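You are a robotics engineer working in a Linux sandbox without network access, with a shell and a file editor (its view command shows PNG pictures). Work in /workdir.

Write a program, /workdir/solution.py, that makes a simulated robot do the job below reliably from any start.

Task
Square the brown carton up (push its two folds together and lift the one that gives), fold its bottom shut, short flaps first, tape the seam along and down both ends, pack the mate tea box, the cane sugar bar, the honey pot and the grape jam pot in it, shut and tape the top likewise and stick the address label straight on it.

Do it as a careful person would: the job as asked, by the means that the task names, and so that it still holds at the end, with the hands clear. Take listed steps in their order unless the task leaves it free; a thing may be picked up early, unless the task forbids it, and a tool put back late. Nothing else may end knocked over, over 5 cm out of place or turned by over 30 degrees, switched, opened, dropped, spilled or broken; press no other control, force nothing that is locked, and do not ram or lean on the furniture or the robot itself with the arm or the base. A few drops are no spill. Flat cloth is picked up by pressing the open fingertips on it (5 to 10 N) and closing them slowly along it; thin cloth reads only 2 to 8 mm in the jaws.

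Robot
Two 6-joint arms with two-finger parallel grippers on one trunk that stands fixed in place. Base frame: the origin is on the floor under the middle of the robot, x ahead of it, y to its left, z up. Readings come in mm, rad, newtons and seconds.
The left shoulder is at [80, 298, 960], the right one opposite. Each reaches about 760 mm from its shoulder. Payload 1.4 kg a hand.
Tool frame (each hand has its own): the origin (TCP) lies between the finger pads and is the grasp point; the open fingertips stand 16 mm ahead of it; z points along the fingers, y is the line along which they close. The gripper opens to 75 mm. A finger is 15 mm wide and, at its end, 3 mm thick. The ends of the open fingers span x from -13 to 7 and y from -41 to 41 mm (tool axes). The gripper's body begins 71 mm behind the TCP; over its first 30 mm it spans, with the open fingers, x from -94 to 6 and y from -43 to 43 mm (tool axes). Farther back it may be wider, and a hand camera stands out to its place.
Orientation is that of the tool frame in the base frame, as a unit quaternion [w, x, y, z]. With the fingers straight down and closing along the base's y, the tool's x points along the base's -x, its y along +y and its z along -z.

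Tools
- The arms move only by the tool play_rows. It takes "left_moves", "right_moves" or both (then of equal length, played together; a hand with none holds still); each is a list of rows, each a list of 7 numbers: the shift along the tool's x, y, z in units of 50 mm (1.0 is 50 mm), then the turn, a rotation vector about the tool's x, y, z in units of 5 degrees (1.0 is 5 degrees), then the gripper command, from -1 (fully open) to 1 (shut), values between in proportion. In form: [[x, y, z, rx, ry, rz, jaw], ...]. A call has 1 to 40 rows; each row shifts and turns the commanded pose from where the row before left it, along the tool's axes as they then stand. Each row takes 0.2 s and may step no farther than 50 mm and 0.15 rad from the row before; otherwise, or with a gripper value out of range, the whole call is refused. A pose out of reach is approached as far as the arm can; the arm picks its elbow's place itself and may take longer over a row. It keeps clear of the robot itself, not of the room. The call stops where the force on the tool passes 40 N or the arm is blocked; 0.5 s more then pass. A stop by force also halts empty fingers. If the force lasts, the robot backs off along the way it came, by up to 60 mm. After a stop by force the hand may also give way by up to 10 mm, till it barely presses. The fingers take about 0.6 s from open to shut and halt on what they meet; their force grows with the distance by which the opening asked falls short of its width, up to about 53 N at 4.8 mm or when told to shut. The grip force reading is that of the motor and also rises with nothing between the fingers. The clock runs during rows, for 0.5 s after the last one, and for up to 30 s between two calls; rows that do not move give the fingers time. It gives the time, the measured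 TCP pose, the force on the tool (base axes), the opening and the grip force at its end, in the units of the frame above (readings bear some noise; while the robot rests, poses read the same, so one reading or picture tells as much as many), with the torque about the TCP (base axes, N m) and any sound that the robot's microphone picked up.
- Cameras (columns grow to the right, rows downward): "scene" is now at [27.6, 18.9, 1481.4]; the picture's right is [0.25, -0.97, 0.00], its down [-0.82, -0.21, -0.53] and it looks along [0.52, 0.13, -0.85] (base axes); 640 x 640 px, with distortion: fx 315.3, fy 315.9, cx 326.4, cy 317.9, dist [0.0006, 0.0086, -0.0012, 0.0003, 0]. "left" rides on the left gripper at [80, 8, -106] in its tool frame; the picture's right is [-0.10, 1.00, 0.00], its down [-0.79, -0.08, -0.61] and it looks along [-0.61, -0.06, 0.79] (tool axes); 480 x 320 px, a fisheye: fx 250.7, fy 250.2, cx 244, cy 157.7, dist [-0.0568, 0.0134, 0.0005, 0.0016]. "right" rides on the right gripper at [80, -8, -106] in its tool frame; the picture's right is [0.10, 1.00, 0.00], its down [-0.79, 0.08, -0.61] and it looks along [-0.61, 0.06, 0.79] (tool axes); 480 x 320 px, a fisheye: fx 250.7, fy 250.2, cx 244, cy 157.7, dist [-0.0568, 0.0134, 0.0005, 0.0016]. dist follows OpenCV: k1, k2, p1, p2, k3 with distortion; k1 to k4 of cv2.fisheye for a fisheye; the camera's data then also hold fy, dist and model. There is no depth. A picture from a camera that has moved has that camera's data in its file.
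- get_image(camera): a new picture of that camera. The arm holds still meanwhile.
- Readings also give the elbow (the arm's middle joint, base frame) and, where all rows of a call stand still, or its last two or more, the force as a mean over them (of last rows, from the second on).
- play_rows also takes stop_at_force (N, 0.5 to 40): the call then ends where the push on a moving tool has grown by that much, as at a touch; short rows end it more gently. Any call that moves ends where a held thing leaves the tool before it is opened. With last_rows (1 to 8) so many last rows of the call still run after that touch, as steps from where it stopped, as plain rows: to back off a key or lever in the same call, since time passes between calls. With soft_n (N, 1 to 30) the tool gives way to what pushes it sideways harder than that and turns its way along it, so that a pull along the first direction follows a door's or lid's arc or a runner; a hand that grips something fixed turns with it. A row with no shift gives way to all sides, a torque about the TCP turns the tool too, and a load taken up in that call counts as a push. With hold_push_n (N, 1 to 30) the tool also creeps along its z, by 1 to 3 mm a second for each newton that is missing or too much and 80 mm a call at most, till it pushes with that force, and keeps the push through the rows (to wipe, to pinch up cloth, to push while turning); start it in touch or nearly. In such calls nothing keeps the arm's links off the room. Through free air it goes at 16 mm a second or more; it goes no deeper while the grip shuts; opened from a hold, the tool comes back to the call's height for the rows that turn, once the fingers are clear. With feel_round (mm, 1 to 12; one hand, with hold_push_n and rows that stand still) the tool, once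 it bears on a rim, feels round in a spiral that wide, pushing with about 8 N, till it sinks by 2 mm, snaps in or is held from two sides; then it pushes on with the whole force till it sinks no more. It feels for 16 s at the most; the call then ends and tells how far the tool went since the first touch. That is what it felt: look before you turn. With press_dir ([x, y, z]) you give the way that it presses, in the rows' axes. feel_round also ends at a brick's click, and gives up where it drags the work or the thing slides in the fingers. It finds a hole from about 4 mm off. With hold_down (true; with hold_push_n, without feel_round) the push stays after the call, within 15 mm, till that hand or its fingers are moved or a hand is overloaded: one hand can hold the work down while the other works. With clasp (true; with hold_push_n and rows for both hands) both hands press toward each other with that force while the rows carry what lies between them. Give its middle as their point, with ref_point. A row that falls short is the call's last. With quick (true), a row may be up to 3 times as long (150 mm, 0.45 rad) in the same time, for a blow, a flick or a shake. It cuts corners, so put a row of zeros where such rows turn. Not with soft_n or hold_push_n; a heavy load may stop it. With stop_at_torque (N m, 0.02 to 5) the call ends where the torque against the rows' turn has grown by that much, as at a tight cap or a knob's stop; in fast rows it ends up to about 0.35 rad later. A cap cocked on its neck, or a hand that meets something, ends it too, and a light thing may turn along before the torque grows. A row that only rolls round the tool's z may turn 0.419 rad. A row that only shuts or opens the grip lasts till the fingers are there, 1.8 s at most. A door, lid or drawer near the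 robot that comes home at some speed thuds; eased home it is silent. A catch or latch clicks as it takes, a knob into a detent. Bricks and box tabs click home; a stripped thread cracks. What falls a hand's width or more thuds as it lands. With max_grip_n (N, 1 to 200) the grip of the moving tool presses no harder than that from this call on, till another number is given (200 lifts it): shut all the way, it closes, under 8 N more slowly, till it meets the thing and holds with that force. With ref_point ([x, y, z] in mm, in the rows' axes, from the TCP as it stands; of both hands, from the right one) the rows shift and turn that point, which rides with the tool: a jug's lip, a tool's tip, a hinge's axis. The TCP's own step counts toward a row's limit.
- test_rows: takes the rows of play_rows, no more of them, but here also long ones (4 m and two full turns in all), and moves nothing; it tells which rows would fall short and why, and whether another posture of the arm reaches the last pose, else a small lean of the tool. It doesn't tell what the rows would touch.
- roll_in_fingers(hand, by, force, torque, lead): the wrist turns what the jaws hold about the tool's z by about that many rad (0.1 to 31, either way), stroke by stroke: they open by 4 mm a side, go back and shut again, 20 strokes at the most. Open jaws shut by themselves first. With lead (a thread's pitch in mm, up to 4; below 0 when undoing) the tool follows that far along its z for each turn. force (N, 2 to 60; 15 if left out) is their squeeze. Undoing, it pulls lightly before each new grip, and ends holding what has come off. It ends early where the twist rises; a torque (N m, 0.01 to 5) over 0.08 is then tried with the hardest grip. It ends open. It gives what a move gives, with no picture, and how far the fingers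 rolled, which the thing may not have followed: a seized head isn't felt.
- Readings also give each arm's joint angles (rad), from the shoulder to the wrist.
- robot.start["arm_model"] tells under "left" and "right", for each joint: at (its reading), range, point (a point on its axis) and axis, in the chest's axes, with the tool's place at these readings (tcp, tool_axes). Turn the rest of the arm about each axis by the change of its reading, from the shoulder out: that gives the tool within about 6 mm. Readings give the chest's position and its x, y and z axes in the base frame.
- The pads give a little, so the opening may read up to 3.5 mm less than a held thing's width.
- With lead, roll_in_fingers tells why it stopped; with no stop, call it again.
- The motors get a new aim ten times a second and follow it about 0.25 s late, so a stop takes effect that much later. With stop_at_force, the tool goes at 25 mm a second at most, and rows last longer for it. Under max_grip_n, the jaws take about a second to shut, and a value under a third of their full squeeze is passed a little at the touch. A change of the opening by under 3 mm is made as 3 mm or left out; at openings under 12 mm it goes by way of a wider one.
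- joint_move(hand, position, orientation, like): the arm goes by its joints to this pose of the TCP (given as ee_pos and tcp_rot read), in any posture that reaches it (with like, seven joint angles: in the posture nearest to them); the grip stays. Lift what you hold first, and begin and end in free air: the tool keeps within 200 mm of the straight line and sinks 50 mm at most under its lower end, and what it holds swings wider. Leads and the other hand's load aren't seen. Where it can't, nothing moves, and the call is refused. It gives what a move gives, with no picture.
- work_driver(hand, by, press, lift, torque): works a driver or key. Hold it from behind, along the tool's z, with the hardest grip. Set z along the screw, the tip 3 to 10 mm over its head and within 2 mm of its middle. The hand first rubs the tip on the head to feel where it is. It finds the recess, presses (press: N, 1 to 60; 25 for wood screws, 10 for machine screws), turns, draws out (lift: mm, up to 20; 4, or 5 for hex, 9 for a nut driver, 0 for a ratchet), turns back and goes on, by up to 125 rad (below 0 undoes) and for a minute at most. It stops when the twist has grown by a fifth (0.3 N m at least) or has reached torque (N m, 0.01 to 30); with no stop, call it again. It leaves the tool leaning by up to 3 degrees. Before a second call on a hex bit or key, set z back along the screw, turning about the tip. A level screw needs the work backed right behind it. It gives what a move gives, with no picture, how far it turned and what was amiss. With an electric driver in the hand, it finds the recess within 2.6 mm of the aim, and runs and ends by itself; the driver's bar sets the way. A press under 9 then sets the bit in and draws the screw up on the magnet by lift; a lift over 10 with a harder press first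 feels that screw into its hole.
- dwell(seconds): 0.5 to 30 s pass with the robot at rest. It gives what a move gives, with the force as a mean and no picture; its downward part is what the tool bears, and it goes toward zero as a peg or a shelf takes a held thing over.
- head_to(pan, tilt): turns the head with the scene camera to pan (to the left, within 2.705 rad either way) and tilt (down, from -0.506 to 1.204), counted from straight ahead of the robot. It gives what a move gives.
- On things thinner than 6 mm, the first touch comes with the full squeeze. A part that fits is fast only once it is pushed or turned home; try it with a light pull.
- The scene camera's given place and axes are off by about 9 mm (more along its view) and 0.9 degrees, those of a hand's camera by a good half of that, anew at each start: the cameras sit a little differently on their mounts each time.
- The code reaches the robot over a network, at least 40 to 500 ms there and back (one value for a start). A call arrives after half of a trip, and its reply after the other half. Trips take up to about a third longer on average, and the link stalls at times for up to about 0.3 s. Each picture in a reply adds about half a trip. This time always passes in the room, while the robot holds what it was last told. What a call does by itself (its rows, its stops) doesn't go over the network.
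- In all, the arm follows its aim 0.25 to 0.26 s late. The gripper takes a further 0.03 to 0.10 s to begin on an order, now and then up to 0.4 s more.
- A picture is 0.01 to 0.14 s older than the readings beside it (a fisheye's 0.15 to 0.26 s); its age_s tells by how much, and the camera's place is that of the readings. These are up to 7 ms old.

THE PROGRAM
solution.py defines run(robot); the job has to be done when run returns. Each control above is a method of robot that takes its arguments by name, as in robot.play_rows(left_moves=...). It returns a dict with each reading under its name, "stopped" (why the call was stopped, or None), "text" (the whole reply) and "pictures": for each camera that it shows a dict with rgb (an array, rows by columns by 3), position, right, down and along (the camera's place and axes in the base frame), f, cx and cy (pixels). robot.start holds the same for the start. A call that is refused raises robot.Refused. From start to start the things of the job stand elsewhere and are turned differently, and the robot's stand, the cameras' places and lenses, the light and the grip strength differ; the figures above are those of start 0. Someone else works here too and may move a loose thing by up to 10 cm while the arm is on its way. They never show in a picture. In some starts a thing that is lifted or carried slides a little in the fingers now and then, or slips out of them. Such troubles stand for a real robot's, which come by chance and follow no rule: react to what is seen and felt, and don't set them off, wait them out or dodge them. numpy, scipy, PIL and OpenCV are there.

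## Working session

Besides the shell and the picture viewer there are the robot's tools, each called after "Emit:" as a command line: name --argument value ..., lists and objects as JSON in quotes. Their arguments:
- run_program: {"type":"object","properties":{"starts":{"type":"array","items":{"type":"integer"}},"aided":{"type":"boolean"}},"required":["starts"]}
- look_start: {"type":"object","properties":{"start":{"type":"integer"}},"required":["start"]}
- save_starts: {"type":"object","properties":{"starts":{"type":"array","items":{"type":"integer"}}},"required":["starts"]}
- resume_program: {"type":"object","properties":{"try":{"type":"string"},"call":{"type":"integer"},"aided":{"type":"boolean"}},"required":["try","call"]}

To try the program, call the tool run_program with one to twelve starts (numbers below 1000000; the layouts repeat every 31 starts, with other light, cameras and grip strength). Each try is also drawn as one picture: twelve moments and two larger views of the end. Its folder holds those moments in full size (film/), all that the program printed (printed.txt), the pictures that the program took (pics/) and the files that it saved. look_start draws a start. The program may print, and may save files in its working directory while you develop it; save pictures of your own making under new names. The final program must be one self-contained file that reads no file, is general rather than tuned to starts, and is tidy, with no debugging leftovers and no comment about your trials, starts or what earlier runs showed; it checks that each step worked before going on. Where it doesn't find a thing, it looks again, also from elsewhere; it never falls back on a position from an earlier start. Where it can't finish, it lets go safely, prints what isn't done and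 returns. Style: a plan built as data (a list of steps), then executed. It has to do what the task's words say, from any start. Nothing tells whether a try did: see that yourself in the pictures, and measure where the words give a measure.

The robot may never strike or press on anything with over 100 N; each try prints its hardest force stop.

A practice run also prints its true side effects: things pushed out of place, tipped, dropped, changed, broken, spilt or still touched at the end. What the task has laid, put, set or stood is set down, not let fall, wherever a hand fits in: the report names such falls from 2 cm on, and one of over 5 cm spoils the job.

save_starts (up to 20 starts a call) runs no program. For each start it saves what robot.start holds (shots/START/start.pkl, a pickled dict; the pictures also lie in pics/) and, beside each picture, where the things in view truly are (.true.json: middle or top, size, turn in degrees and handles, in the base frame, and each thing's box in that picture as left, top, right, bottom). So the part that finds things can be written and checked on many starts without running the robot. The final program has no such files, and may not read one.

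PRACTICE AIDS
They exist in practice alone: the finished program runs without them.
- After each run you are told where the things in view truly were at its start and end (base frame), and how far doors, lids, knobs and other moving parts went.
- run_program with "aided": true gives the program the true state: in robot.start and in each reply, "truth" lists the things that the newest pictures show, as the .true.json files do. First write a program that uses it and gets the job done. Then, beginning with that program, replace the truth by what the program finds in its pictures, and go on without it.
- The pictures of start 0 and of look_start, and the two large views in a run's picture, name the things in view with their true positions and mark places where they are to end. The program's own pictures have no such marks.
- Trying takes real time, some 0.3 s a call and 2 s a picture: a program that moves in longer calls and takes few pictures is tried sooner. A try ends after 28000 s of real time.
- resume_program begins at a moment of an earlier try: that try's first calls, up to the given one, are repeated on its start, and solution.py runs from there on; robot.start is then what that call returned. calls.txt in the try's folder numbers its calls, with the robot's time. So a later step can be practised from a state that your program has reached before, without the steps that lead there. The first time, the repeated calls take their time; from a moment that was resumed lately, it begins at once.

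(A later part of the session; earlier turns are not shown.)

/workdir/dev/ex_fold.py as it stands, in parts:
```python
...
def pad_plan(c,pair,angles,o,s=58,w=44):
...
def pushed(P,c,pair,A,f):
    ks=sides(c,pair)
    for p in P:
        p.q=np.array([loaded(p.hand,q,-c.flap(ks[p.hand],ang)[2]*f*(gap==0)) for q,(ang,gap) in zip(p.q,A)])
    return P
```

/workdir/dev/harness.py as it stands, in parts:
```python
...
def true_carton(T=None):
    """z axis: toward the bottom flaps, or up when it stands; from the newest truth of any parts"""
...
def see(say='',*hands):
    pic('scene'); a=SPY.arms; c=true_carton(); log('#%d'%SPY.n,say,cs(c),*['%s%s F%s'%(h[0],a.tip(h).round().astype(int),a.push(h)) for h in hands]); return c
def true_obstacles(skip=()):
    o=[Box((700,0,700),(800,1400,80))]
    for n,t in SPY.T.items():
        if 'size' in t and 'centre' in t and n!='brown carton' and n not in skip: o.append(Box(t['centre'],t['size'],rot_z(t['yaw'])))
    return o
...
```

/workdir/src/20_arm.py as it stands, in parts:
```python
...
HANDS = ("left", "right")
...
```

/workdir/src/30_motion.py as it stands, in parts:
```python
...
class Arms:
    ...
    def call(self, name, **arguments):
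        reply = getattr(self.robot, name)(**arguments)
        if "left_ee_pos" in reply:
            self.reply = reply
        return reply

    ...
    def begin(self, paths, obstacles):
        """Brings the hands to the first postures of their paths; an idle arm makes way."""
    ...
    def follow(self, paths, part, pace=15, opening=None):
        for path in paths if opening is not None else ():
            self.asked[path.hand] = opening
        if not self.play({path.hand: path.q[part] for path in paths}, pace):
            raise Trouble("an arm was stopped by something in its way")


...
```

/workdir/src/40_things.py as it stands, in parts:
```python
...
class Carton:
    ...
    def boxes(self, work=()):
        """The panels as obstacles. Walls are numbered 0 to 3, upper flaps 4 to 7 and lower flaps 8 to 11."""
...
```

```bash
cd /workdir; cat src/30_motion.py src/40_things.py; cat dev/harness.py dev/ex_fold.py dev/mk.sh dev/o.sh dev/last.sh dev/res.py
```

```text
# ---------------------------------------------------------------- motion


class Trouble(Exception):
    """A step did not work."""


class Arms:
    """Moves the two arms along joint paths and keeps track of what they were last told."""

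    def __init__(self, robot):
        self.robot, self.reply = robot, robot.start
        self.aim = {hand: self.pose(hand) for hand in HANDS}
        self.asked = {hand: min(self.opening(hand), FULL_OPENING) for hand in HANDS}
        self.load = {hand: None for hand in HANDS}
        self.adrift = {hand: False for hand in HANDS}

    def call(self, name, **arguments):
        reply = getattr(self.robot, name)(**arguments)
        if "left_ee_pos" in reply:
            self.reply = reply
        return reply

    def pose(self, hand):
        w, x, y, z = self.reply[hand + "_tcp_rot"]
        return np.array(self.reply[hand + "_ee_pos"], float), Rotation.from_quat([x, y, z, w]).as_matrix()

    def tip(self, hand, at=TIP):
        point, axes = self.pose(hand)
        return point + axes @ at

    def opening(self, hand):
        return self.reply[hand + "_gripper_width"]

    def joints(self, hand):
        return inverse(hand, *self.pose(hand), at=0)[0]

    def aimed(self, hand):
        return inverse(hand, *self.aim[hand], at=0)[0]

    def balls(self, hand, q=None):
        q = self.joints(hand) if q is None else q
        return Balls(*body(hand, q, self.opening(hand), self.extra(hand)))

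    def extra(self, hand):
        return self.load[hand] and self.load[hand].balls

    def bearing_load(self, hand, q):
        load = self.load[hand]
        return q if load is None else loaded(hand, q, Z * load.weight, load.centre)

    def push(self, hand, at=TIP):
        """The force that the tool puts on its work, from how far the soft joints lag their aim."""
        q = self.joints(hand)
        torque = STIFFNESS * (self.aimed(hand) - self.bearing_load(hand, q))
        lever = jacobian(hand, q, self.tip(hand, at))[:3].T
        return np.linalg.lstsq(lever / FRICTION[:, None], torque / FRICTION, rcond=None)[0]

    def play(self, paths, pace=30, **options):
        """Plays joint paths of equal length, at most `pace` mm a row. Tells whether they ran to their end."""
        paths = {hand: np.vstack([self.aimed(hand)] + [within_reach(self.bearing_load(hand, q)) for q in
                                                       np.atleast_2d(path)]) for hand, path in paths.items()}
        counts = np.max([rows_needed(hand, path, pace) for hand, path in paths.items()], axis=0)
        poses = {hand: list(zip(*forward(hand, np.vstack([np.linspace(a, b, n + 1)[1:] for a, b, n in
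                                                          zip(path, path[1:], counts)]))))
                 for hand, path in paths.items()}
        for first in range(0, counts.sum(), 40):
            part = {hand: poses[hand][first:first + 40] for hand in poses}
            reply = self.call("play_rows", **{hand + "_moves": self.rows(hand, part[hand]) for hand in part}, **options)
            short = any(hand + " hand out of reach, approached as far as the arm can" in reply for hand in part)
            if reply["stopped"] or short:
                for hand in part:
                    self.aim[hand] = self.pose(hand)
                    self.adrift[hand] |= short and not reply["stopped"]
                return False
        return True

    def anchor(self, hand):
        """After rows that fell short the robot's aim is unknown; a joint move in free air sets it anew."""
        self.aim[hand], self.adrift[hand] = self.pose(hand), False
        self.call("joint_move", hand=hand, position=list(self.reply[hand + "_ee_pos"]),
                  orientation=list(self.reply[hand + "_tcp_rot"]), like=list(self.reply[hand + "_joint angles"]))

    def rows(self, hand, poses):
        rows = []
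        for point, axes in poses:
            last_point, last_axes = self.aim[hand]
            rows.append([*(last_axes.T @ (point - last_point) / 50).tolist(),
                         *(to_rotvec(last_axes.T @ axes) / (5 * DEG)).tolist(),
                         float(1 - 2 * self.asked[hand] / FULL_OPENING)])
            self.aim[hand] = (point, axes)
        return rows

    def grip(self, hand, opening, **options):
        self.asked[hand] = opening
        self.call("play_rows", **{hand + "_moves": self.rows(hand, [self.aim[hand]] * 3)}, **options)

    def relax(self, *hands):
        self.play({hand: self.joints(hand) for hand in hands}, pace=12)

    def shift(self, hand, by, pace=15):
        """Moves the fingertips straight from where they are."""
        steps = np.linspace(0, 1, int(norm(by) / 20) + 2)[1:]
        return self.play({hand: [backed(hand, self.joints(hand), by * step) for step in steps]}, pace)

    def travel(self, hand, goal, obstacles, opening=None, pace=45):
        """Takes one arm through free air to a posture, round the obstacles and the other arm."""
        if opening is not None:
            self.asked[hand] = opening
        if self.adrift[hand]:
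            self.anchor(hand)
        obstacles = obstacles + [self.balls(OTHER[hand])]
        widest = max(self.asked[hand], self.opening(hand))
        if not self.play({hand: route(hand, self.joints(hand), goal, widest, obstacles, self.extra(hand))}, pace):
            raise Trouble(f"the {hand} arm was stopped on its way")

    def park(self, hand, obstacles):
        if np.abs(self.aimed(hand) - parked(hand)).max() > 0.1:
            self.travel(hand, parked(hand), obstacles)

    def begin(self, paths, obstacles):
        """Brings the hands to the first postures of their paths; an idle arm makes way."""
        def room(path):
            return clearance(path.hand, path.q[0], path.opening, [self.balls(OTHER[path.hand])], path.extra)

        if max(path.strain for path in paths) > 20:
            raise Trouble("the arms can't get there")
        paths = sorted(paths, key=room, reverse=True)
        if len(paths) == 1 or room(paths[0]) < 30:
            self.park(OTHER[paths[0].hand], obstacles)
        for path in paths:
            self.travel(path.hand, path.q[0], obstacles, None if self.load[path.hand] else path.opening)

    def follow(self, paths, part, pace=15, opening=None):
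        for path in paths if opening is not None else ():
            self.asked[path.hand] = opening
        if not self.play({path.hand: path.q[part] for path in paths}, pace):
            raise Trouble("an arm was stopped by something in its way")


def rows_needed(hand, path, pace):
    points, axes = forward(hand, np.linspace(path[:-1], path[1:], 9))
    shift = 8 * norm(np.diff(points, axis=0)).max(0)
    turn = 8 * norm(np.diff(axes, axis=0).reshape(8, -1, 9)).max(0) / np.sqrt(2)
    sweep = np.abs(np.diff(path, axis=0)).max(1)
    return np.ceil(np.maximum(shift / pace, np.maximum(turn, sweep) / min(0.12, pace * 0.004)) + 1e-6).astype(int)


def parked(hand):
    return inverse(hand, vec(260, 440 * SIDE[hand], 1030), pointing(35 * SIDE[hand], 15))[0]


def route(hand, start, goal, opening, obstacles, extra):
    """The cheapest chain of straight joint moves; the links between candidates are checked only when needed."""
    nodes = [start, goal]
    for end in (start, goal):
        point, axes = forward(hand, end)
        inward = unit((arm_base(hand) - point) * vec(1, 1, 0))
        for away in (Z, -axes[:, 2], unit(Z + inward), unit(Z - axes[:, 2])):
            for far in (60, 130, 220):
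                nodes.append(within_reach(inverse(hand, point + away * far, axes, at=0)[0]))
    random = np.random.default_rng(0)
    between = start + (goal - start) * random.uniform(0, 1, (60, 1))
    nodes += list(within_reach(between + random.normal(vec(0, -0.5, 0, 0, 0, 0), 0.4, (60, 6))))
    nodes = np.array(nodes)
    gaps = clearance(hand, nodes, opening, obstacles, extra)
    usable = gaps > 15
    usable[:2] = True
    nodes, ends = nodes[usable], gaps[:2]
    length = norm((nodes[:, None] - nodes[None]) * vec(450, 450, 350, 200, 200, 120))
    cost, known = length + 30, np.eye(len(nodes), dtype=bool)
    for _ in range(300):
        before = dijkstra(cost, indices=0, return_predecessors=True)[1]
        chain = [1]
        while chain[0]:
            chain.insert(0, before[chain[0]])
        fresh = [(a, b) for a, b in zip(chain, chain[1:]) if not known[a, b]]
        if not fresh:
            break
        for a, b in fresh:
            q = np.linspace(nodes[a], nodes[b], int(length[a, b] / 16) + 3)
            wanted = np.full(len(q), 30.0)
            for end, gap in zip((start, goal), ends):
                wanted = np.minimum(wanted, gap - 1 + 0.15 * norm(forward(hand, q)[0] - forward(hand, end)[0]))
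            lack = np.maximum(0, wanted - clearance(hand, q, opening, obstacles, extra))
            cost[a, b] = cost[b, a] = length[a, b] + 30 + lack.max() ** 2 * 4 + lack.sum() * 3
            known[a, b] = known[b, a] = True
    return nodes[chain[1:]]


# ---------------------------------------------------------------- the things of the job

LENGTH, WIDTH, HEIGHT, FLAP, CARD = 224.0, 154.0, 101.0, 75.0, 4.0


class Carton:
    """The carton: its middle, its axes (x along the long walls, z through the ends) and its corner angle.

    Flap angles count from open (0) to shut (90), for the ends +z and -z and the walls +x, -x, +y and -y."""

    def __init__(self, centre, axes, upper=(0, 0, 0, 0), lower=(0, 0, 0, 0), corner=90):
        self.centre, self.axes, self.corner = np.asarray(centre, float), axes, corner
        self.upper, self.lower = list(upper), list(lower)

    def but(self, **changes):
        return Carton(**{**vars(self), **changes})

    def wall(self, index):
        """Middle, outward normal and width of a wall."""
        sign, across = (1, -1)[index % 2], self.axes @ heading(self.corner)
        if index < 2:
            return self.centre + sign * self.axes[:, 0] * LENGTH / 2, sign * np.cross(across, self.axes[:, 2]), WIDTH
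        return self.centre + sign * across * WIDTH / 2, sign * self.axes[:, 1], LENGTH

    def flap(self, index, angle, end=1):
        """Middle of the hinge, direction from it to the free edge and outward normal of a flap."""
        middle, normal, _ = self.wall(index)
        up, cos, sin = self.axes[:, 2] * end, np.cos(angle * DEG), np.sin(angle * DEG)
        return middle + up * (HEIGHT / 2 - CARD * (index < 2)), up * cos - normal * sin, normal * cos + up * sin

    def boxes(self, work=()):
        """The panels as obstacles. Walls are numbered 0 to 3, upper flaps 4 to 7 and lower flaps 8 to 11."""
        parts = []
        for index in range(4):
            middle, normal, width = self.wall(index)
            parts.append((middle, normal, self.axes[:, 2], width + CARD, HEIGHT))
        for end, angles in ((1, self.upper), (-1, self.lower)):
            for index, angle in enumerate(angles):
                hinge, along, normal = self.flap(index, angle, end)
                parts.append((hinge + along * FLAP / 2, normal, along, self.wall(index)[2] - 6, FLAP))
        return [Box(middle, (CARD, width, length), np.column_stack([normal, np.cross(along, normal), along]), k in work)
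                for k, (middle, normal, along, width, length) in enumerate(parts)]

    def depth(self):
        """How far its lowest point lies under its middle."""
        return max(self.centre[2] - box.centre[2] + np.abs(box.axes[2]) @ box.half for box in self.boxes())


# ---- dev harness (not in the final program)
import pickle, sys, time
np.set_printoptions(precision=1,suppress=True,linewidth=170)
OUT=open('out.txt','w')
def log(*a): print(*a,file=OUT,flush=True)
class Spy:
    def __init__(s,robot):
        s.r=robot; s.start=robot.start; s.T={}; s.n=0; s.calls=[]; s.arms=None; s.snap=None; s.note(robot.start)
        if 'RESUME' in globals(): s.n=RESUME['n']; s.T=RESUME['T']; s.start=dict(RESUME['reply'])
    def note(s,r):
        for t in r.get('truth',[]): s.T[t['name'].replace('brown carton ','')]=dict(t,n=s.n)
    def __getattr__(s,name):
        def f(**kw):
            r=getattr(s.r,name)(**kw); s.n+=1; s.note(r); a=s.arms
            last=r if 'left_ee_pos' in r else a.reply
            s.calls.append(dict(n=s.n,name=name,kw=kw if name!='play_rows' else list(kw),T=dict(s.T),pictures=r.get('pictures'),aim=dict(a.aim),asked=dict(a.asked),
                reply={k:v for k,v in last.items() if k not in('text','pictures','truth')},snap=s.snap and s.snap()))
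            if r.get('stopped'): log('#%d STOP'%s.n,r['stopped'][:200])
            for k in r:
                if 'out of reach' in k: log('#%d SHORT'%s.n,k[:5],r[k][:120])
            return r
        return f
    def save(s): pickle.dump(dict(start=s.r.start,log=s.calls),open('log.pkl','wb'))
def angles(T):
    return ' '.join(''.join(w[0] for w in k.split()[:2])+':%d'%round(v['now']) for k,v in sorted(T.items(),key=lambda kv:kv[0].split()[1:2]+[kv[0]]) if 'now' in v and abs(v['now'])>=1 and k not in('back wall','left wall'))
def state(say='',*hands):
    c=SPY.T.get('brown carton'); a=SPY.arms
    log('#%d'%SPY.n,say,angles(SPY.T),c and (*map(int,c['centre']),int(c['yaw']),c['tilt']),*['%s%s F%s'%(h[0],a.tip(h).round().astype(int),a.push(h)) for h in hands])
def pic(c): return SPY.arms.call('get_image',camera=c)['pictures'][c]
def true_carton(T=None):
    """z axis: toward the bottom flaps, or up when it stands; from the newest truth of any parts"""
    T=T or SPY.T; fl={k:v for k,v in T.items() if k.endswith('flap')}; new=max(v.get('n',0) for v in fl.values())
    from scipy.optimize import least_squares
    idx={'right':0,'left':1,'back':2,'front':3}
    th=T['right wall' if T['right wall'].get('n',0)>=T.get('left wall',{}).get('n',-1) else 'left wall']['now']
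    def build(p):
        ang=lambda e:[T.get('%s %s flap'%(n,e),{'now':0})['now'] for n in idx]
        return Carton(p[:3],from_rotvec(p[3:]),ang('bottom'),ang('top'),th)
    def res(p):
        c=build(p); r=[]
        for k,v in T.items():
            w=k.split(); wt=1 if v.get('n',0)>=new else 1e-3
            if k=='brown carton': r+=list((c.wall(3)[0]-v['centre'])*wt)
            elif w[-1]=='wall': r+=list((c.wall(idx[w[0]])[0]-v['centre'])*wt)
            elif w[-1]=='flap':
                h,d,n=c.flap(idx[w[0]],v['now'],1 if w[1]=='bottom' else -1); r+=list((h-v['pivot'])*wt)+list((h+d*37.5-v['centre'])*wt)
        return np.array(r)
    s=min((least_squares(res,np.r_[T['brown carton']['centre'],to_rotvec(rot_z(y)@rot_x(r))]) for y in (-80,10,100) for r in (0,90,170)),key=lambda s:s.cost)
    c=build(s.x)
    if c.axes[2,2]<-.7: c=Carton(c.centre,c.axes*vec(1,-1,-1),[c.lower[i] for i in (0,1,3,2)],[c.upper[i] for i in (0,1,3,2)],180-th)
    return c
def cs(c): return 'C%s yaw %.0f up %s corner %.0f U%s L%s'%(c.centre.round().astype(int),bearing(c.axes[:,0]),(c.axes[:,2]*57.3).round().astype(int),c.corner,np.round(c.upper).astype(int),np.round(c.lower).astype(int))
def see(say='',*hands):
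    pic('scene'); a=SPY.arms; c=true_carton(); log('#%d'%SPY.n,say,cs(c),*['%s%s F%s'%(h[0],a.tip(h).round().astype(int),a.push(h)) for h in hands]); return c
def true_obstacles(skip=()):
    o=[Box((700,0,700),(800,1400,80))]
    for n,t in SPY.T.items():
        if 'size' in t and 'centre' in t and n!='brown carton' and n not in skip: o.append(Box(t['centre'],t['size'],rot_z(t['yaw'])))
    return o
def dev_run(robot,main):
    global SPY
    SPY=Spy(robot); a=Arms(SPY); SPY.arms=a
    if 'RESUME' in globals(): a.aim={h:(np.array(v[0]),np.array(v[1])) for h,v in RESUME['aim'].items()}; a.asked=RESUME['asked']
    try: main(a)
    except Exception:
        import traceback; log(traceback.format_exc()[-900:]); print('CRASH')
    finally: SPY.save()
def run(robot): dev_run(robot,main)
def pinch_stations(poses,k,o,end=1):
    t,l,r,s=grid(range(-60,61,15),(-8,0,8),(0,180),(-70,-35,0,35,70) if k>1 else (-35,0,35)); st=[]
    for c in poses:
        hinge,d,n=c.flap(k,(c.upper if end>0 else c.lower)[k],end); e=np.cross(n,d); F=np.column_stack([e,n,d])
        st.append((hinge+d*48+e*s[:,None],F@pointing(0,t,l,r),o+c.boxes(),abs(t)/200+abs(s)/300+abs(l)/8))
    return st
def sides(c,pair):
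    left=2*pair+int(c.wall(2*pair)[1][1]<0); return {'left':left,'right':left^1}
def true_up(a,c,o,corner=90):
    g=c.but(corner=corner)
    O=[list(pair_paths({h:pinch_stations([c,g],sides(c,pair)[h],o) for h in HANDS},opening=40,rigid=True,roomy=14).values()) for pair in (0,1)]
    log('true_up',[[(p.hand,round(p.strain,1),round(p.cost,1),p.picks[0]) for p in P] for P in O])
    P=[p.padded(Z*50,Z*50) for p in min(O,key=lambda P:sum(p.strain+p.cost for p in P))]
    a.begin(P,o+c.boxes()); a.follow(P,[1]); a.follow(P,[1]*5,opening=0); a.follow(P,[2],8); a.follow(P,[2,2,2,3],opening=40)
def fold_plan(c,pair,angles,o,s=58):
    """both hands push a pair of flaps with closed tips"""
    c=c.but(corner=90)
    S={}; ks=sides(c,pair); tl,ln,ro=grid(range(0,76,15),(-30,-15,0,15,30),range(0,360,30))
    for h in HANDS:
        k=ks[h]; A=pointing(bearing(-c.wall(k)[1]),tl,ln,ro); S[h]=[]
        for ang,gap in angles:
            up=list(c.upper); up[k]=up[k^1]=ang; cc=c.but(upper=up); hinge,d,n=cc.flap(k,ang)
            S[h].append((touching(hinge+d*s+n*(2+gap),n,A),A,o+cc.boxes(work=[4+k]),(ln/30)**2*.1))
    P=list(pair_paths(S,roomy=10).values())
    for p in P: log(p.hand,'strain %.1f'%p.strain,np.c_[tl,ln,ro][p.picks[::3]].astype(int).tolist())
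    return P
def pad_plan(c,pair,angles,o,s=58,w=44):
    c=c.but(corner=90); S={}; ks=sides(c,pair); tl,ln,ro=grid((-10,0,10,20,30,40),(-30,-20,-10,0,10,20,30),(90,270))
    for h in HANDS:
        k=ks[h]; inward=-c.wall(k)[1]; A=pointing(bearing(inward),tl,ln,ro); S[h]=[]; y=A[:,:,1]*np.sign(A[:,:,1]@inward)[:,None]
        for ang,gap in angles:
            up=list(c.upper); up[k]=up[k^1]=ang; cc=c.but(upper=up); hinge,d,n=cc.flap(k,ang)
            S[h].append((hinge+d*s+n*(2+gap)+y*w/2 if gap<40 else hinge+d*(s+gap)+y*w/2+n*14,A,o+[b for i,b in enumerate(cc.boxes()) if i!=4+k],(ln/20)**2*.2+((tl-ang/4)/20)**2*.3))
    P=list(pair_paths(S,roomy=10,opening=w).values())
    for p in P: log(p.hand,'strain %.1f'%p.strain,np.c_[tl,ln,ro][p.picks[::2]].astype(int).tolist())
    return P
def pushed(P,c,pair,A,f):
    ks=sides(c,pair)
    for p in P:
        p.q=np.array([loaded(p.hand,q,-c.flap(ks[p.hand],ang)[2]*f*(gap==0)) for q,(ang,gap) in zip(p.q,A)])
    return P
#!/bin/bash
# mk.sh files... : src + harness + files + stdin -> solution.py
cd /workdir; (cat src/*.py dev/harness.py "$@"; cat) > solution.py; python3 -m py_compile solution.py; date +%T
#!/bin/bash
cd /workdir; P=$(ls -d runs/* | tail -1); cut -c1-${W:-170} $P/out.txt | tail -n ${1:-60}
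#!/bin/bash
# last.sh [cols] [width] : montage of the pictures of the newest run
cd /workdir; P=$(ls -d runs/* | tail -1); echo $P; CROP=${CROP:-170,220,490,433} ROT=1 G=0.8 dev/show.py a ${1:-3} ${2:-500} $(ls $P/pics/*.png | grep -v /000_ | tail -n ${N:-12})
#!/usr/bin/env python3
"""res.py try call -> python source restoring the commanded state"""
import sys,pickle,glob,numpy as np
t=glob.glob(f'/workdir/runs/{int(sys.argv[1]):03d}_*')[0]; L=pickle.load(open(t+'/log.pkl','rb'))
e=[x for x in L['log'] if x['n']==int(sys.argv[2])][0]
if 'cmd' in e: e.update(aim=e['cmd'],asked={h:(1-j)*37.5 for h,j in e['jaw'].items()},reply=e['last'])
print('RESUME=',repr(dict(n=e['n'],aim={h:(v[0].tolist(),v[1].tolist()) for h,v in e['aim'].items()},asked={h:float(v) for h,v in e['asked'].items()},reply=e['reply'],T=e['T'],snap=e.get('snap'))))
```

```bash
cd /workdir; cat solution.py | tail -60; ls runs | tail -5; cat dev/fake.py dev/lib.py dev/show.py; cat shots/5/*/000_scene.true.json 2>/dev/null | head -c 6000; ls shots/5 shots/5/*
```

```text
        if 'size' in t and 'centre' in t and n!='brown carton' and n not in skip: o.append(Box(t['centre'],t['size'],rot_z(t['yaw'])))
    return o
def dev_run(robot,main):
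    global SPY
    SPY=Spy(robot); a=Arms(SPY); SPY.arms=a
    if 'RESUME' in globals(): a.aim={h:(np.array(v[0]),np.array(v[1])) for h,v in RESUME['aim'].items()}; a.asked=RESUME['asked']
    try: main(a)
    except Exception:
        import traceback; log(traceback.format_exc()[-900:]); print('CRASH')
    finally: SPY.save()
def run(robot): dev_run(robot,main)
RESUME= {'n': 141, 'aim': {'left': ([366.71603902966, 51.16612962192467, 1033.4708000661649], [[-0.7318135426175705, -0.6404051325347003, 0.23308840611393364], [-0.6815049074229189, 0.6876797857889247, -0.25029497273372714], [-4.0610210915473766e-19, -0.34202014332566916, -0.9396926207859082]]), 'right': ([507.3633977222688, -108.03162365034814, 1019.8049123679924], [[-0.6337691187403026, -0.6076122725121961, 0.4786899105096169], [-0.5902005626320093, 0.779866693151644, 0.20849757020545667], [-0.5, -0.15038373318043544, -0.8528685319524433]])}, 'asked': {'left': 44.0, 'right': 44.0}, 'reply': {'stopped': None, 'time_s': 304.7, 'left_ee_pos': [366.1, 50.9, 1030.8], 'left_tcp_rot': [0.062, -0.361, 0.917, -0.157], 'left_ft_force': [1.7, -0.3, 0.4], 'left_mean force': [0.77, -0.64, 0.53], 'left_torque': [0.01, 0.04, 0.0], 'left_gripper_width': 43.6, 'left_grasp_force': 0.1, 'left_joint angles': [0.538, 0.216, 0.0, 1.435, 1.162, 1.478, 1.302], 'left_elbow': [126.0, 261.1, 1218.0], 'right_ee_pos': [507.6, -109.3, 1017.0], 'right_tcp_rot': [0.266, -0.333, 0.904, 0.015], 'right_ft_force': [1.5, 0.3, 0.8], 'right_mean force': [1.17, 0.65, 0.54], 'right_torque': [-0.03, 0.04, -0.02], 'right_gripper_width': 43.6, 'right_grasp_force': 0.1, 'right_joint angles': [0.431, 0.529, 0.0, 1.054, 1.018, 1.583, -0.278], 'right_elbow': [199.0, -236.1, 1187.9], 'chest position': [-0.1, 0.1, 960.0], 'chest axes': [[1.0, 0.0, 0.0], [0.0,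 1.0, 0.0], [0.0, 0.0, 1.0]], 'head pan, tilt': [-0.122, 0.859]}, 'T': {'brown carton': {'name': 'brown carton', 'centre': [388.0, -70.0, 866.0], 'size': [220.0, 101.0, 4.0], 'yaw': -51.0, 'tilt': 90, 'foot_top_z': [816.0, 917.0], 'n': 141}, 'mate tea box': {'name': 'mate tea box', 'centre': [645.0, 262.0, 761.0], 'size': [95.0, 52.0, 42.0], 'yaw': -159.0, 'tilt': 0, 'foot_top_z': [740.0, 782.0], 'n': 141}, 'inside': {'name': 'brown carton inside', 'top': [447.0, -22.0, 911.0], 'size': [208.0, 138.0], 'yaw': -51.0, 'n': 141}, 'cane sugar bar': {'name': 'cane sugar bar', 'centre': [397.0, 318.0, 758.0], 'size': [80.0, 48.0, 36.0], 'yaw': 39.0, 'tilt': 0, 'foot_top_z': [740.0, 776.0], 'n': 141}, 'honey pot': {'name': 'honey pot', 'centre': [362.0, -393.0, 763.0], 'size': [52.0, 52.0, 46.0], 'yaw': 47.0, 'tilt': 0, 'foot_top_z': [740.0, 786.0], 'n': 141}, 'grape jam pot': {'name': 'grape jam pot', 'centre': [581.0, -316.0, 763.0], 'size': [52.0, 52.0, 46.0], 'yaw': 133.0, 'tilt': 0, 'foot_top_z': [740.0, 786.0], 'n': 141}, 'address label': {'name': 'address label', 'centre': [689.0, 104.0, 815.0], 'size': [76.0, 114.0, 0.0], 'yaw': -81.0, 'tilt': 0, 'foot_top_z': [814.0, 816.0], 'n': 141}, 'red tape gun': {'name': 'red tape gun', 'centre': [504.0, -516.0, 769.0], 'size': [307.0, 125.0, 58.0], 'yaw': 2.0, 'tilt': 0, 'foot_top_z': [740.0, 798.0], 'handles': [[411.0, -537.0, 769.0]]}, 'right bottom flap': {'name': 'brown carton right bottom flap', 'centre': [494.0, -79.0, 923.0], 'handles': [[457.0, -72.0, 930.0]], 'moves': 'turns', 'axis': [-0.76, -0.65, 0.0], 'pivot': [517.0, -107.0, 913.0], 'now': 75.3, 'shut_open': [90.0, 0.0], 'n': 141}, 'back bottom flap': {'name': 'brown carton back bottom flap', 'centre': [506.0, 30.0, 955.0], 'handles': [[529.0, 3.0, 985.0]], 'moves':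 'turns', 'axis': [0.63, -0.77, 0.0], 'pivot': [505.0, 29.0, 917.0], 'now': -1.5, 'shut_open': [90.0, 0.0], 'n': 141}, 'right wall': {'name': 'brown carton right wall', 'centre': [518.0, -107.0, 866.0], 'moves': 'turns', 'axis': [0.0, 0.0, 1.0], 'pivot': [459.0, -154.0, 866.0], 'now': 91.0, 'shut_open': [90.0, 0.0], 'n': 141}, 'left wall': {'name': 'brown carton left wall', 'centre': [376.0, 66.0, 866.0], 'moves': 'turns', 'axis': [0.0, 0.0, 1.0], 'pivot': [434.0, 113.0, 866.0], 'now': 91.0, 'shut_open': [90.0, 0.0], 'n': 141}, 'left bottom flap': {'name': 'brown carton left bottom flap', 'centre': [400.0, 38.0, 921.0], 'handles': [[437.0, 31.0, 927.0]], 'moves': 'turns', 'axis': [0.76, 0.65, 0.0], 'pivot': [376.0, 66.0, 913.0], 'now': 78.6, 'shut_open': [90.0, 0.0], 'n': 141}, 'left top flap': {'name': 'brown carton left top flap', 'centre': [376.0, 66.0, 782.0], 'handles': [[376.0, 66.0, 752.0]], 'moves': 'turns', 'axis': [-0.76, -0.65, 0.0], 'pivot': [376.0, 66.0, 820.0], 'now': 0.0, 'shut_open': [90.0, 0.0], 'n': 141}, 'front bottom flap': {'name': 'brown carton front bottom flap', 'centre': [389.0, -70.0, 955.0], 'handles': [[367.0, -42.0, 985.0]], 'moves': 'turns', 'axis': [-0.63, 0.77, 0.0], 'pivot': [388.0, -70.0, 917.0], 'now': 1.2, 'shut_open': [90.0, 0.0], 'n': 141}, 'front top flap': {'name': 'brown carton front top flap', 'centre': [388.0, -70.0, 778.0], 'handles': [[389.0, -70.0, 748.0]], 'moves': 'turns', 'axis': [0.63, -0.77, 0.0], 'pivot': [388.0, -70.0, 816.0], 'now': 0.5, 'shut_open': [90.0, 0.0], 'n': 138}, 'back wall': {'name': 'brown carton back wall', 'centre': [505.0, 29.0, 866.0], 'moves': 'turns', 'axis': [0.0, 0.0, 1.0], 'pivot': [573.0, -57.0, 866.0], 'now': 89.0, 'shut_open': [90.0, 0.0], 'n': 141}, 'back top flap': {'name': 'brown carton back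 top flap', 'centre': [498.0, 26.0, 778.0], 'handles': [[498.0, 26.0, 748.0]], 'moves': 'turns', 'axis': [-0.68, 0.73, 0.0], 'pivot': [499.0, 27.0, 816.0], 'now': 0.9, 'shut_open': [90.0, 0.0], 'n': 115}, 'right top flap': {'name': 'brown carton right top flap', 'centre': [517.0, -107.0, 782.0], 'handles': [[517.0, -107.0, 752.0]], 'moves': 'turns', 'axis': [0.76, 0.65, 0.0], 'pivot': [517.0, -107.0, 820.0], 'now': -0.0, 'shut_open': [90.0, 0.0], 'n': 141}}, 'snap': None}
def pinch_stations(poses,k,o,end=1):
    t,l,r,s=grid(range(-60,61,15),(-8,0,8),(0,180),(-70,-35,0,35,70) if k>1 else (-35,0,35)); st=[]
    for c in poses:
        hinge,d,n=c.flap(k,(c.upper if end>0 else c.lower)[k],end); e=np.cross(n,d); F=np.column_stack([e,n,d])
        st.append((hinge+d*48+e*s[:,None],F@pointing(0,t,l,r),o+c.boxes(),abs(t)/200+abs(s)/300+abs(l)/8))
    return st
def sides(c,pair):
    left=2*pair+int(c.wall(2*pair)[1][1]<0); return {'left':left,'right':left^1}
def true_up(a,c,o,corner=90):
    g=c.but(corner=corner)
    O=[list(pair_paths({h:pinch_stations([c,g],sides(c,pair)[h],o) for h in HANDS},opening=40,rigid=True,roomy=14).values()) for pair in (0,1)]
    log('true_up',[[(p.hand,round(p.strain,1),round(p.cost,1),p.picks[0]) for p in P] for P in O])
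    P=[p.padded(Z*50,Z*50) for p in min(O,key=lambda P:sum(p.strain+p.cost for p in P))]
    a.begin(P,o+c.boxes()); a.follow(P,[1]); a.follow(P,[1]*5,opening=0); a.follow(P,[2],8); a.follow(P,[2,2,2,3],opening=40)
def fold_plan(c,pair,angles,o,s=58):
    """both hands push a pair of flaps with closed tips"""
    c=c.but(corner=90)
    S={}; ks=sides(c,pair); tl,ln,ro=grid(range(0,76,15),(-30,-15,0,15,30),range(0,360,30))
    for h in HANDS:
        k=ks[h]; A=pointing(bearing(-c.wall(k)[1]),tl,ln,ro); S[h]=[]
        for ang,gap in angles:
            up=list(c.upper); up[k]=up[k^1]=ang; cc=c.but(upper=up); hinge,d,n=cc.flap(k,ang)
            S[h].append((touching(hinge+d*s+n*(2+gap),n,A),A,o+cc.boxes(work=[4+k]),(ln/30)**2*.1))
    P=list(pair_paths(S,roomy=10).values())
    for p in P: log(p.hand,'strain %.1f'%p.strain,np.c_[tl,ln,ro][p.picks[::3]].astype(int).tolist())
    return P
def pad_plan(c,pair,angles,o,s=58,w=44):
    c=c.but(corner=90); S={}; ks=sides(c,pair); tl,ln,ro=grid((-10,0,10,20,30,40),(-30,-20,-10,0,10,20,30),(90,270))
    for h in HANDS:
        k=ks[h]; inward=-c.wall(k)[1]; A=pointing(bearing(inward),tl,ln,ro); S[h]=[]; y=A[:,:,1]*np.sign(A[:,:,1]@inward)[:,None]
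        for ang,gap in angles:
            up=list(c.upper); up[k]=up[k^1]=ang; cc=c.but(upper=up); hinge,d,n=cc.flap(k,ang)
            S[h].append((hinge+d*s+n*(2+gap)+y*w/2 if gap<40 else hinge+d*(s+gap)+y*w/2+n*14,A,o+[b for i,b in enumerate(cc.boxes()) if i!=4+k],(ln/20)**2*.2+((tl-ang/4)/20)**2*.3))
    P=list(pair_paths(S,roomy=10,opening=w).values())
    for p in P: log(p.hand,'strain %.1f'%p.strain,np.c_[tl,ln,ro][p.picks[::2]].astype(int).tolist())
    return P
def pushed(P,c,pair,A,f):
    ks=sides(c,pair)
    for p in P:
        p.q=np.array([loaded(p.hand,q,-c.flap(ks[p.hand],ang)[2]*f*(gap==0)) for q,(ang,gap) in zip(p.q,A)])
    return P
def main(a):
    o=true_obstacles(); c=true_carton(); ks=sides(c,1)
    P=fold_plan(c,1,[(0,25),(0,4),(12,0),(60,0)],o,64); a.begin(P,o+c.boxes())
    a.follow(P,[1,2],10)
    for f in (3,6,9,12,15):
        a.play({p.hand:loaded(p.hand,p.q[2],-c.flap(ks[p.hand],0)[2]*f) for p in P},pace=8); cc=see('f %d'%f,*HANDS); log(a.reply['left_ft_force'],a.reply['right_ft_force'])
        if max(cc.upper[2:])>30: break
037_start5
038_start5
039_start5
040_start5
041_start5
#!/usr/bin/env python3
"""kinematic dry run of solution.py"""
import sys,pickle,os
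os.chdir('/tmp'); G={}; exec(open('/workdir/solution.py').read(),G); globals().update({k:G[k] for k in 'np from_rotvec Rotation DEG inverse'.split()})
class Fake:
    def __init__(s):
        s.start=pickle.load(open('/workdir/shots/%s/start.pkl'%(sys.argv[1] if len(sys.argv)>1 else 5),'rb')); s.r=dict(s.start)
        q=lambda w:Rotation.from_quat([*w[1:],w[0]]).as_matrix()
        s.P={h:(np.array(s.r[h+'_ee_pos']),q(s.r[h+'_tcp_rot'])) for h in('left','right')}
        if 'RESUME' in G: s.P={h:(np.array(v[0]),np.array(v[1])) for h,v in G['RESUME']['aim'].items()}; s.r.update(G['RESUME']['reply'])
        s.r['stopped']=None; s.r['truth']=[]
    def play_rows(s,**kw):
        for h in s.P:
            for r in kw.get(h+'_moves',[]):
                assert np.linalg.norm(r[:3])<=1 and np.linalg.norm(r[3:6])*5*DEG<=.15,r
                p,R=s.P[h]; s.P[h]=(p+R@np.array(r[:3])*50,R@from_rotvec(np.array(r[3:6])*5*DEG)); s.r[h+'_gripper_width']=(1-r[6])*37.5
            p,R=s.P[h]; s.r[h+'_ee_pos']=p; x=Rotation.from_matrix(R).as_quat(); s.r[h+'_tcp_rot']=[x[3],*x[:3]]
        return dict(s.r)
    def get_image(s,camera): return dict(pictures={camera:None},stopped=None)
    def __getattr__(s,n): return lambda **k: dict(s.r)
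try: G['run'](Fake())
finally: print(''.join(l for l in open('/tmp/out.txt') if not l.startswith('#'))[-2500:])
import glob,pickle,numpy as np
np.set_printoptions(precision=1,suppress=True,linewidth=170)
exec(''.join(open(f).read() for f in sorted(glob.glob('/workdir/src/*.py'))))
def LOG(n): return pickle.load(open(glob.glob('/workdir/runs/%03d_*'%n)[0]+'/log.pkl','rb'))
def Q(r,h): return np.delete(r[h+'_joint angles'],2)
#!/usr/bin/env python3
"""show.py out cols scale file[:x0,y0,x1,y1] ...   montage"""
import sys,cv2,numpy as np,os
out,cols,sc=sys.argv[1],int(sys.argv[2]),float(sys.argv[3])
ims=[]
for a in sys.argv[4:]:
    f,_,c=a.partition(':'); im=cv2.imread(f)
    if im is None: print('missing',f); continue
    if c:
        x0,y0,x1,y1=map(int,c.split(',')); im=im[y0:y1,x0:x1]
    elif os.environ.get('CROP') and im.shape[0]==im.shape[1]:
        x0,y0,x1,y1=map(int,os.environ['CROP'].split(',')); im=im[y0:y1,x0:x1]
    if os.environ.get('ROT') and ('left' in f or 'right' in f): im=im[::-1,::-1]
    s=sc if sc<20 else sc/im.shape[1]
    im=cv2.resize(im,None,fx=s,fy=s,interpolation=cv2.INTER_CUBIC if s>1 else cv2.INTER_AREA)
    if os.environ.get('G'): im=(255*(im/255.)**float(os.environ['G'])).astype(np.uint8)
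    cv2.putText(im,os.path.basename(f)[:-4],(3,14),0,0.5,(0,255,255),1)
    ims.append(im)
H=max(i.shape[0] for i in ims); W=max(i.shape[1] for i in ims)
rows=(len(ims)+cols-1)//cols
M=np.zeros((H*rows,W*cols,3),np.uint8)
for k,i in enumerate(ims): M[k//cols*H:k//cols*H+i.shape[0],k%cols*W:k%cols*W+i.shape[1]]=i
cv2.imwrite('/workdir/v/'+out+'.png',M); print(M.shape)
{"time_s": 0.0, "things": [{"name": "brown carton", "centre": [423.0, -1.0, 742.0], "size": [220.0, 101.0, 4.0], "yaw": -76.0, "tilt": 0, "foot_top_z": [740.0, 743.0]}, {"name": "mate tea box", "centre": [645.0, 262.0, 761.0], "size": [95.0, 52.0, 42.0], "yaw": -159.0, "tilt": 0, "foot_top_z": [740.0, 782.0], "box": [216, 319, 241, 353]}, {"name": "brown carton inside", "top": [380.0, -11.0, 818.0], "size": [208.0, 138.0], "yaw": -76.0}, {"name": "cane sugar bar", "centre": [397.0, 318.0, 758.0], "size": [80.0, 48.0, 36.0], "yaw": 39.0, "tilt": 0, "foot_top_z": [740.0, 776.0], "box": [181, 393, 216, 430]}, {"name": "honey pot", "centre": [362.0, -393.0, 763.0], "size": [52.0, 52.0, 46.0], "yaw": 47.0, "tilt": 0, "foot_top_z": [740.0, 786.0], "box": [445, 375, 470, 399]}, {"name": "grape jam pot", "centre": [581.0, -316.0, 763.0], "size": [52.0, 52.0, 46.0], "yaw": 133.0, "tilt": 0, "foot_top_z": [740.0, 786.0], "box": [397, 319, 415, 340]}, {"name": "address label", "centre": [689.0, 104.0, 815.0], "size": [76.0, 114.0, 0.0], "yaw": -81.0, "tilt": 0, "foot_top_z": [814.0, 816.0], "box": [260, 295, 288, 325]}, {"name": "red tape gun", "centre": [504.0, -516.0, 769.0], "size": [307.0, 125.0, 58.0], "yaw": 2.0, "tilt": 0, "foot_top_z": [740.0, 798.0], "handles": [[411.0, -537.0, 769.0]], "box": [448, 297, 515, 385]}, {"name": "brown carton right bottom flap", "centre": [385.0, -201.0, 744.0], "handles": [[351.0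, -184.0, 744.0]], "moves": "turns", "axis": [-0.24, 0.97, -0.03], "pivot": [422.0, -191.0, 744.0], "now": -0.0, "shut_open": [90.0, 0.0]}, {"name": "brown carton back bottom flap", "centre": [373.0, -167.0, 751.0], "handles": [[353.0, -209.0, 751.0]], "moves": "turns", "axis": [0.24, -0.97, 0.0], "pivot": [410.0, -158.0, 751.0], "now": 0.0, "shut_open": [90.0, 0.0], "box": [336, 372, 417, 423]}, {"name": "brown carton right wall", "centre": [468.0, -180.0, 744.0], "moves": "turns", "axis": [-0.97, -0.24, 0.0], "pivot": [450.0, -107.0, 743.0], "now": 2.0, "shut_open": [90.0, 0.0]}]}shots/5/start.pkl

shots/5:
pics
start.pkl

shots/5/pics:
000_left.json
000_left.png
000_left.true.json
000_right.json
000_right.png
000_right.true.json
000_scene.json
000_scene.png
000_scene.true.json
```

View /workdir/start0/pics/000_scene.png

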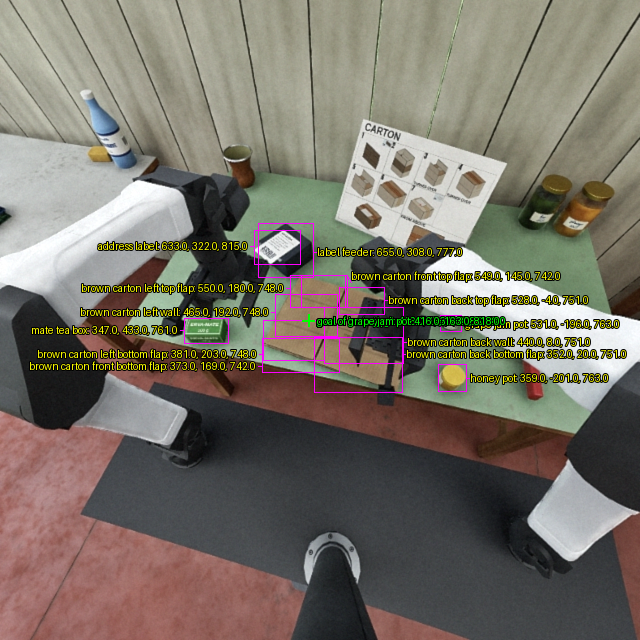

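```bash
cd /workdir
dev/res.py 35 141 > dev/_r.py; dev/mk.sh dev/_r.py dev/ex_fold.py <<'E'
def main(a):
    o=true_obstacles(); c=true_carton()
    A=[(77,45),(77,6),(90,0),(105,0),(120,0),(128,0)]
    P=pushed(pad_plan(c,0,A,o),c,0,A,2); a.begin(P,o+c.boxes())
    a.follow(P,[1,2,3,4,5],10); see('down',*HANDS)
    for k in range(3): a.call('dwell',seconds=30); see('dwell',*HANDS)
    a.follow(P,[4,3,2,1,0],10); see('up')
    a.call('dwell',seconds=30); see('later')
    for k in range(4): a.follow(P,[1,2,3,4,5,4,3,2,1],15)
    a.follow(P,[0]); see('pumped')
E
dev/fake.py 5
```

```text
06:37:26
CRASH
right strain 1.1 [[40, -30, 90], [20, -20, 90], [20, -20, 90]]
left strain 24.7 [[40, -10, 270], [20, 10, 270], [20, 20, 270]]
Traceback (most recent call last):
  File "<string>", line 600, in dev_run
  File "<string>", line 650, in main
  File "<string>", line 425, in begin
Trouble: the arms can't get there
```

```bash
cd /workdir; python3 - <<'E'
import re
s=open('solution.py').read()
s=s.replace("A=[(77,45),(77,6),(90,0),(105,0),(120,0),(128,0)]","A=[(77,30),(77,10),(90,0),(105,0),(120,0),(128,0)]").replace("pad_plan(c,0,A,o)","pad_plan(c,0,A,o,s=55,w=20)")
open('solution.py','w').write(s)
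E
dev/fake.py 5; grep -n "def main" -A12 runs/035_start5/solution.py 2>/dev/null | tail -14; ls runs/035_start5
```

```text
left strain 0.4 [[20, 0, 270], [20, 10, 270], [10, 20, 270]]
right strain 0.4 [[10, -20, 90], [20, -20, 90], [10, -20, 90]]

631:def main(a):
632-    o=true_obstacles(); c=see('start')
633-    A=[(0,40),(0,10)]+[(x,0) for x in range(15,136,15)]
634-    P=pushed(pad_plan(c,0,A,o),c,0,A,2); a.begin(P,o+c.boxes())
635-    a.follow(P,[1],10)
636-    for ks in ([2,3],[4,5],[6,7]): a.follow(P,ks,10); c=see('fold %d'%A[ks[-1]][0],*HANDS)
637-    if min(c.upper[:2])<50: return
638-    for k in (8,9,10): a.follow(P,[k],10); see('fold %d'%A[k][0],*HANDS)
639-    for k in (8,6,4): a.follow(P,[k+1,k],10); see('back %d'%A[k][0],*HANDS)
640-    a.follow(P,[3,2,1,0]); a.call('dwell',seconds=20); see('dwell')
calls.txt
film
film.png
log.pkl
out.txt
pics
printed.txt
solution.py
```

Emit:
run_program --starts '[]'

```text
refused: 1 to 12 whole numbers below 1000000
```

Emit:
resume_program --try "035_start5" --call 141 --aided true

```text
start 5: the program ran to its end; ended at 476 s after 20 calls; force stops 0; side effects: none; picture: runs/042_start5/film.png
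truly, at the start (base frame, mm): brown carton middle [423.0, -1.0, 742.0], turned -76.0 degrees; mate tea box middle [645.0, 262.0, 761.0], turned -159.0 degrees; brown carton inside top [380.0, -11.0, 818.0], turned -76.0 degrees; cane sugar bar middle [397.0, 318.0, 758.0], turned 39.0 degrees; honey pot middle [362.0, -393.0, 763.0], turned 47.0 degrees; grape jam pot middle [581.0, -316.0, 763.0], turned 133.0 degrees; address label middle [689.0, 104.0, 815.0], turned -81.0 degrees; red tape gun middle [504.0, -516.0, 769.0], turned 2.0 degrees; brown carton right bottom flap middle [385.0, -201.0, 744.0], turned to -0.0 degrees (shut 90.0, open 0.0); brown carton back bottom flap middle [373.0, -167.0, 751.0], turned to 0.0 degrees (shut 90.0, open 0.0); brown carton right wall middle [468.0, -180.0, 744.0], turned to 2.0 degrees (shut 90.0, open 0.0)
truly, at the end (base frame, mm): brown carton middle [384.0, -57.0, 866.0], turned -55.0 degrees; mate tea box middle [645.0, 262.0, 761.0], turned -159.0 degrees; brown carton inside top [446.0, -12.0, 911.0], turned -55.0 degrees; cane sugar bar middle [397.0, 318.0, 758.0], turned 39.0 degrees; honey pot middle [362.0, -393.0, 763.0], turned 47.0 degrees; grape jam pot middle [581.0, -316.0, 763.0], turned 133.0 degrees; address label middle [689.0, 104.0, 815.0], turned -81.0 degrees; brown carton left bottom flap middle [404.0, 45.0, 919.0], turned to 80.7 degrees (shut 90.0, open 0.0); brown carton right bottom flap middle [492.0, -75.0, 920.0], turned to 79.4 degrees (shut 90.0, open 0.0); brown carton front bottom flap middle [384.0, -56.0, 955.0], turned to 1.0 degrees (shut 90.0, open 0.0); brown carton back bottom flap middle [513.0, 27.0, 955.0], turned to -0.2 degrees (shut 90.0, open 0.0); brown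 carton left wall middle [384.0, 76.0, 866.0], turned to 87.5 degrees (shut 90.0, open 0.0); brown carton right wall middle [513.0, -106.0, 866.0], turned to 87.5 degrees (shut 90.0, open 0.0); brown carton back wall middle [513.0, 27.0, 866.0], turned to 92.5 degrees (shut 90.0, open 0.0); brown carton left top flap middle [384.0, 76.0, 782.0], turned to -0.0 degrees (shut 90.0, open 0.0); brown carton right top flap middle [513.0, -106.0, 782.0], turned to -0.0 degrees (shut 90.0, open 0.0)
truly, parts that move: brown carton right bottom flap turns from 90 (shut) to 0 (open) degrees: -0 at the start, -0 to 131.2 on the way, 79.4 at the end; brown carton back bottom flap turns from 90 (shut) to 0 (open) degrees: 0 at the start, -1.5 to 0.5 on the way, -0.2 at the end; brown carton right wall turns from 90 (shut) to 0 (open) degrees: 2 at the start, 2 to 91 on the way, 87.5 at the end; brown carton left bottom flap turns from 90 (shut) to 0 (open) degrees: 78.6 at the start, 78.6 to 131.4 on the way, 80.7 at the end; brown carton front bottom flap turns from 90 (shut) to 0 (open) degrees: 1.2 at the start, 1 to 1.2 on the way, 1 at the end; brown carton left wall turns from 90 (shut) to 0 (open) degrees: 91 at the start, 86.7 to 91 on the way, 87.5 at the end; brown carton back wall turns from 90 (shut) to 0 (open) degrees: 89 at the start, 89 to 93.3 on the way, 92.5 at the end; brown carton right top flap turns from 90 (shut) to 0 (open) degrees: -0 at the start, -0 to -0 on the way, -0 at the end
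```

```bash
cd /workdir; dev/o.sh
```

```text
left strain 0.4 [[20, 0, 270], [20, 10, 270], [10, 20, 270]]
right strain 0.4 [[10, -20, 90], [20, -20, 90], [10, -20, 90]]
#145 down C[443 -19 866] yaw -50 up [ 0  0 57] corner 87 U[131 131   0   1] L[0 0 1 0] l[412  26 884] F[-0.5  0.3 -2.3] r[483 -67 885] F[ 1.1 -0.3 -2.6]
#147 dwell C[443 -19 866] yaw -50 up [ 0  0 57] corner 87 U[131 131   0   1] L[0 0 1 0] l[411  26 884] F[-0.5  0.3 -2.4] r[483 -67 885] F[ 1.  -0.4 -2.5]
#149 dwell C[443 -19 866] yaw -50 up [ 0  0 57] corner 87 U[131 131   0   1] L[0 0 1 0] l[411  26 884] F[-0.5  0.4 -2.3] r[483 -67 885] F[ 1.  -0.4 -2.5]
#151 dwell C[443 -19 866] yaw -50 up [ 0  0 57] corner 87 U[131 131   0   1] L[0 0 1 0] l[411  26 884] F[-0.6  0.4 -2.3] r[483 -67 885] F[ 1.  -0.4 -2.4]
#153 up C[448 -14 866] yaw -54 up [ 0  0 57] corner 88 U[79 79 -2  1] L[0 0 1 0]
#155 later C[448 -14 866] yaw -54 up [ 0  0 57] corner 88 U[79 79 -2  1] L[0 0 1 0]
#161 pumped C[448 -15 866] yaw -55 up [ 0  0 57] corner 88 U[79 81  0  1] L[0 0 1 0]
```

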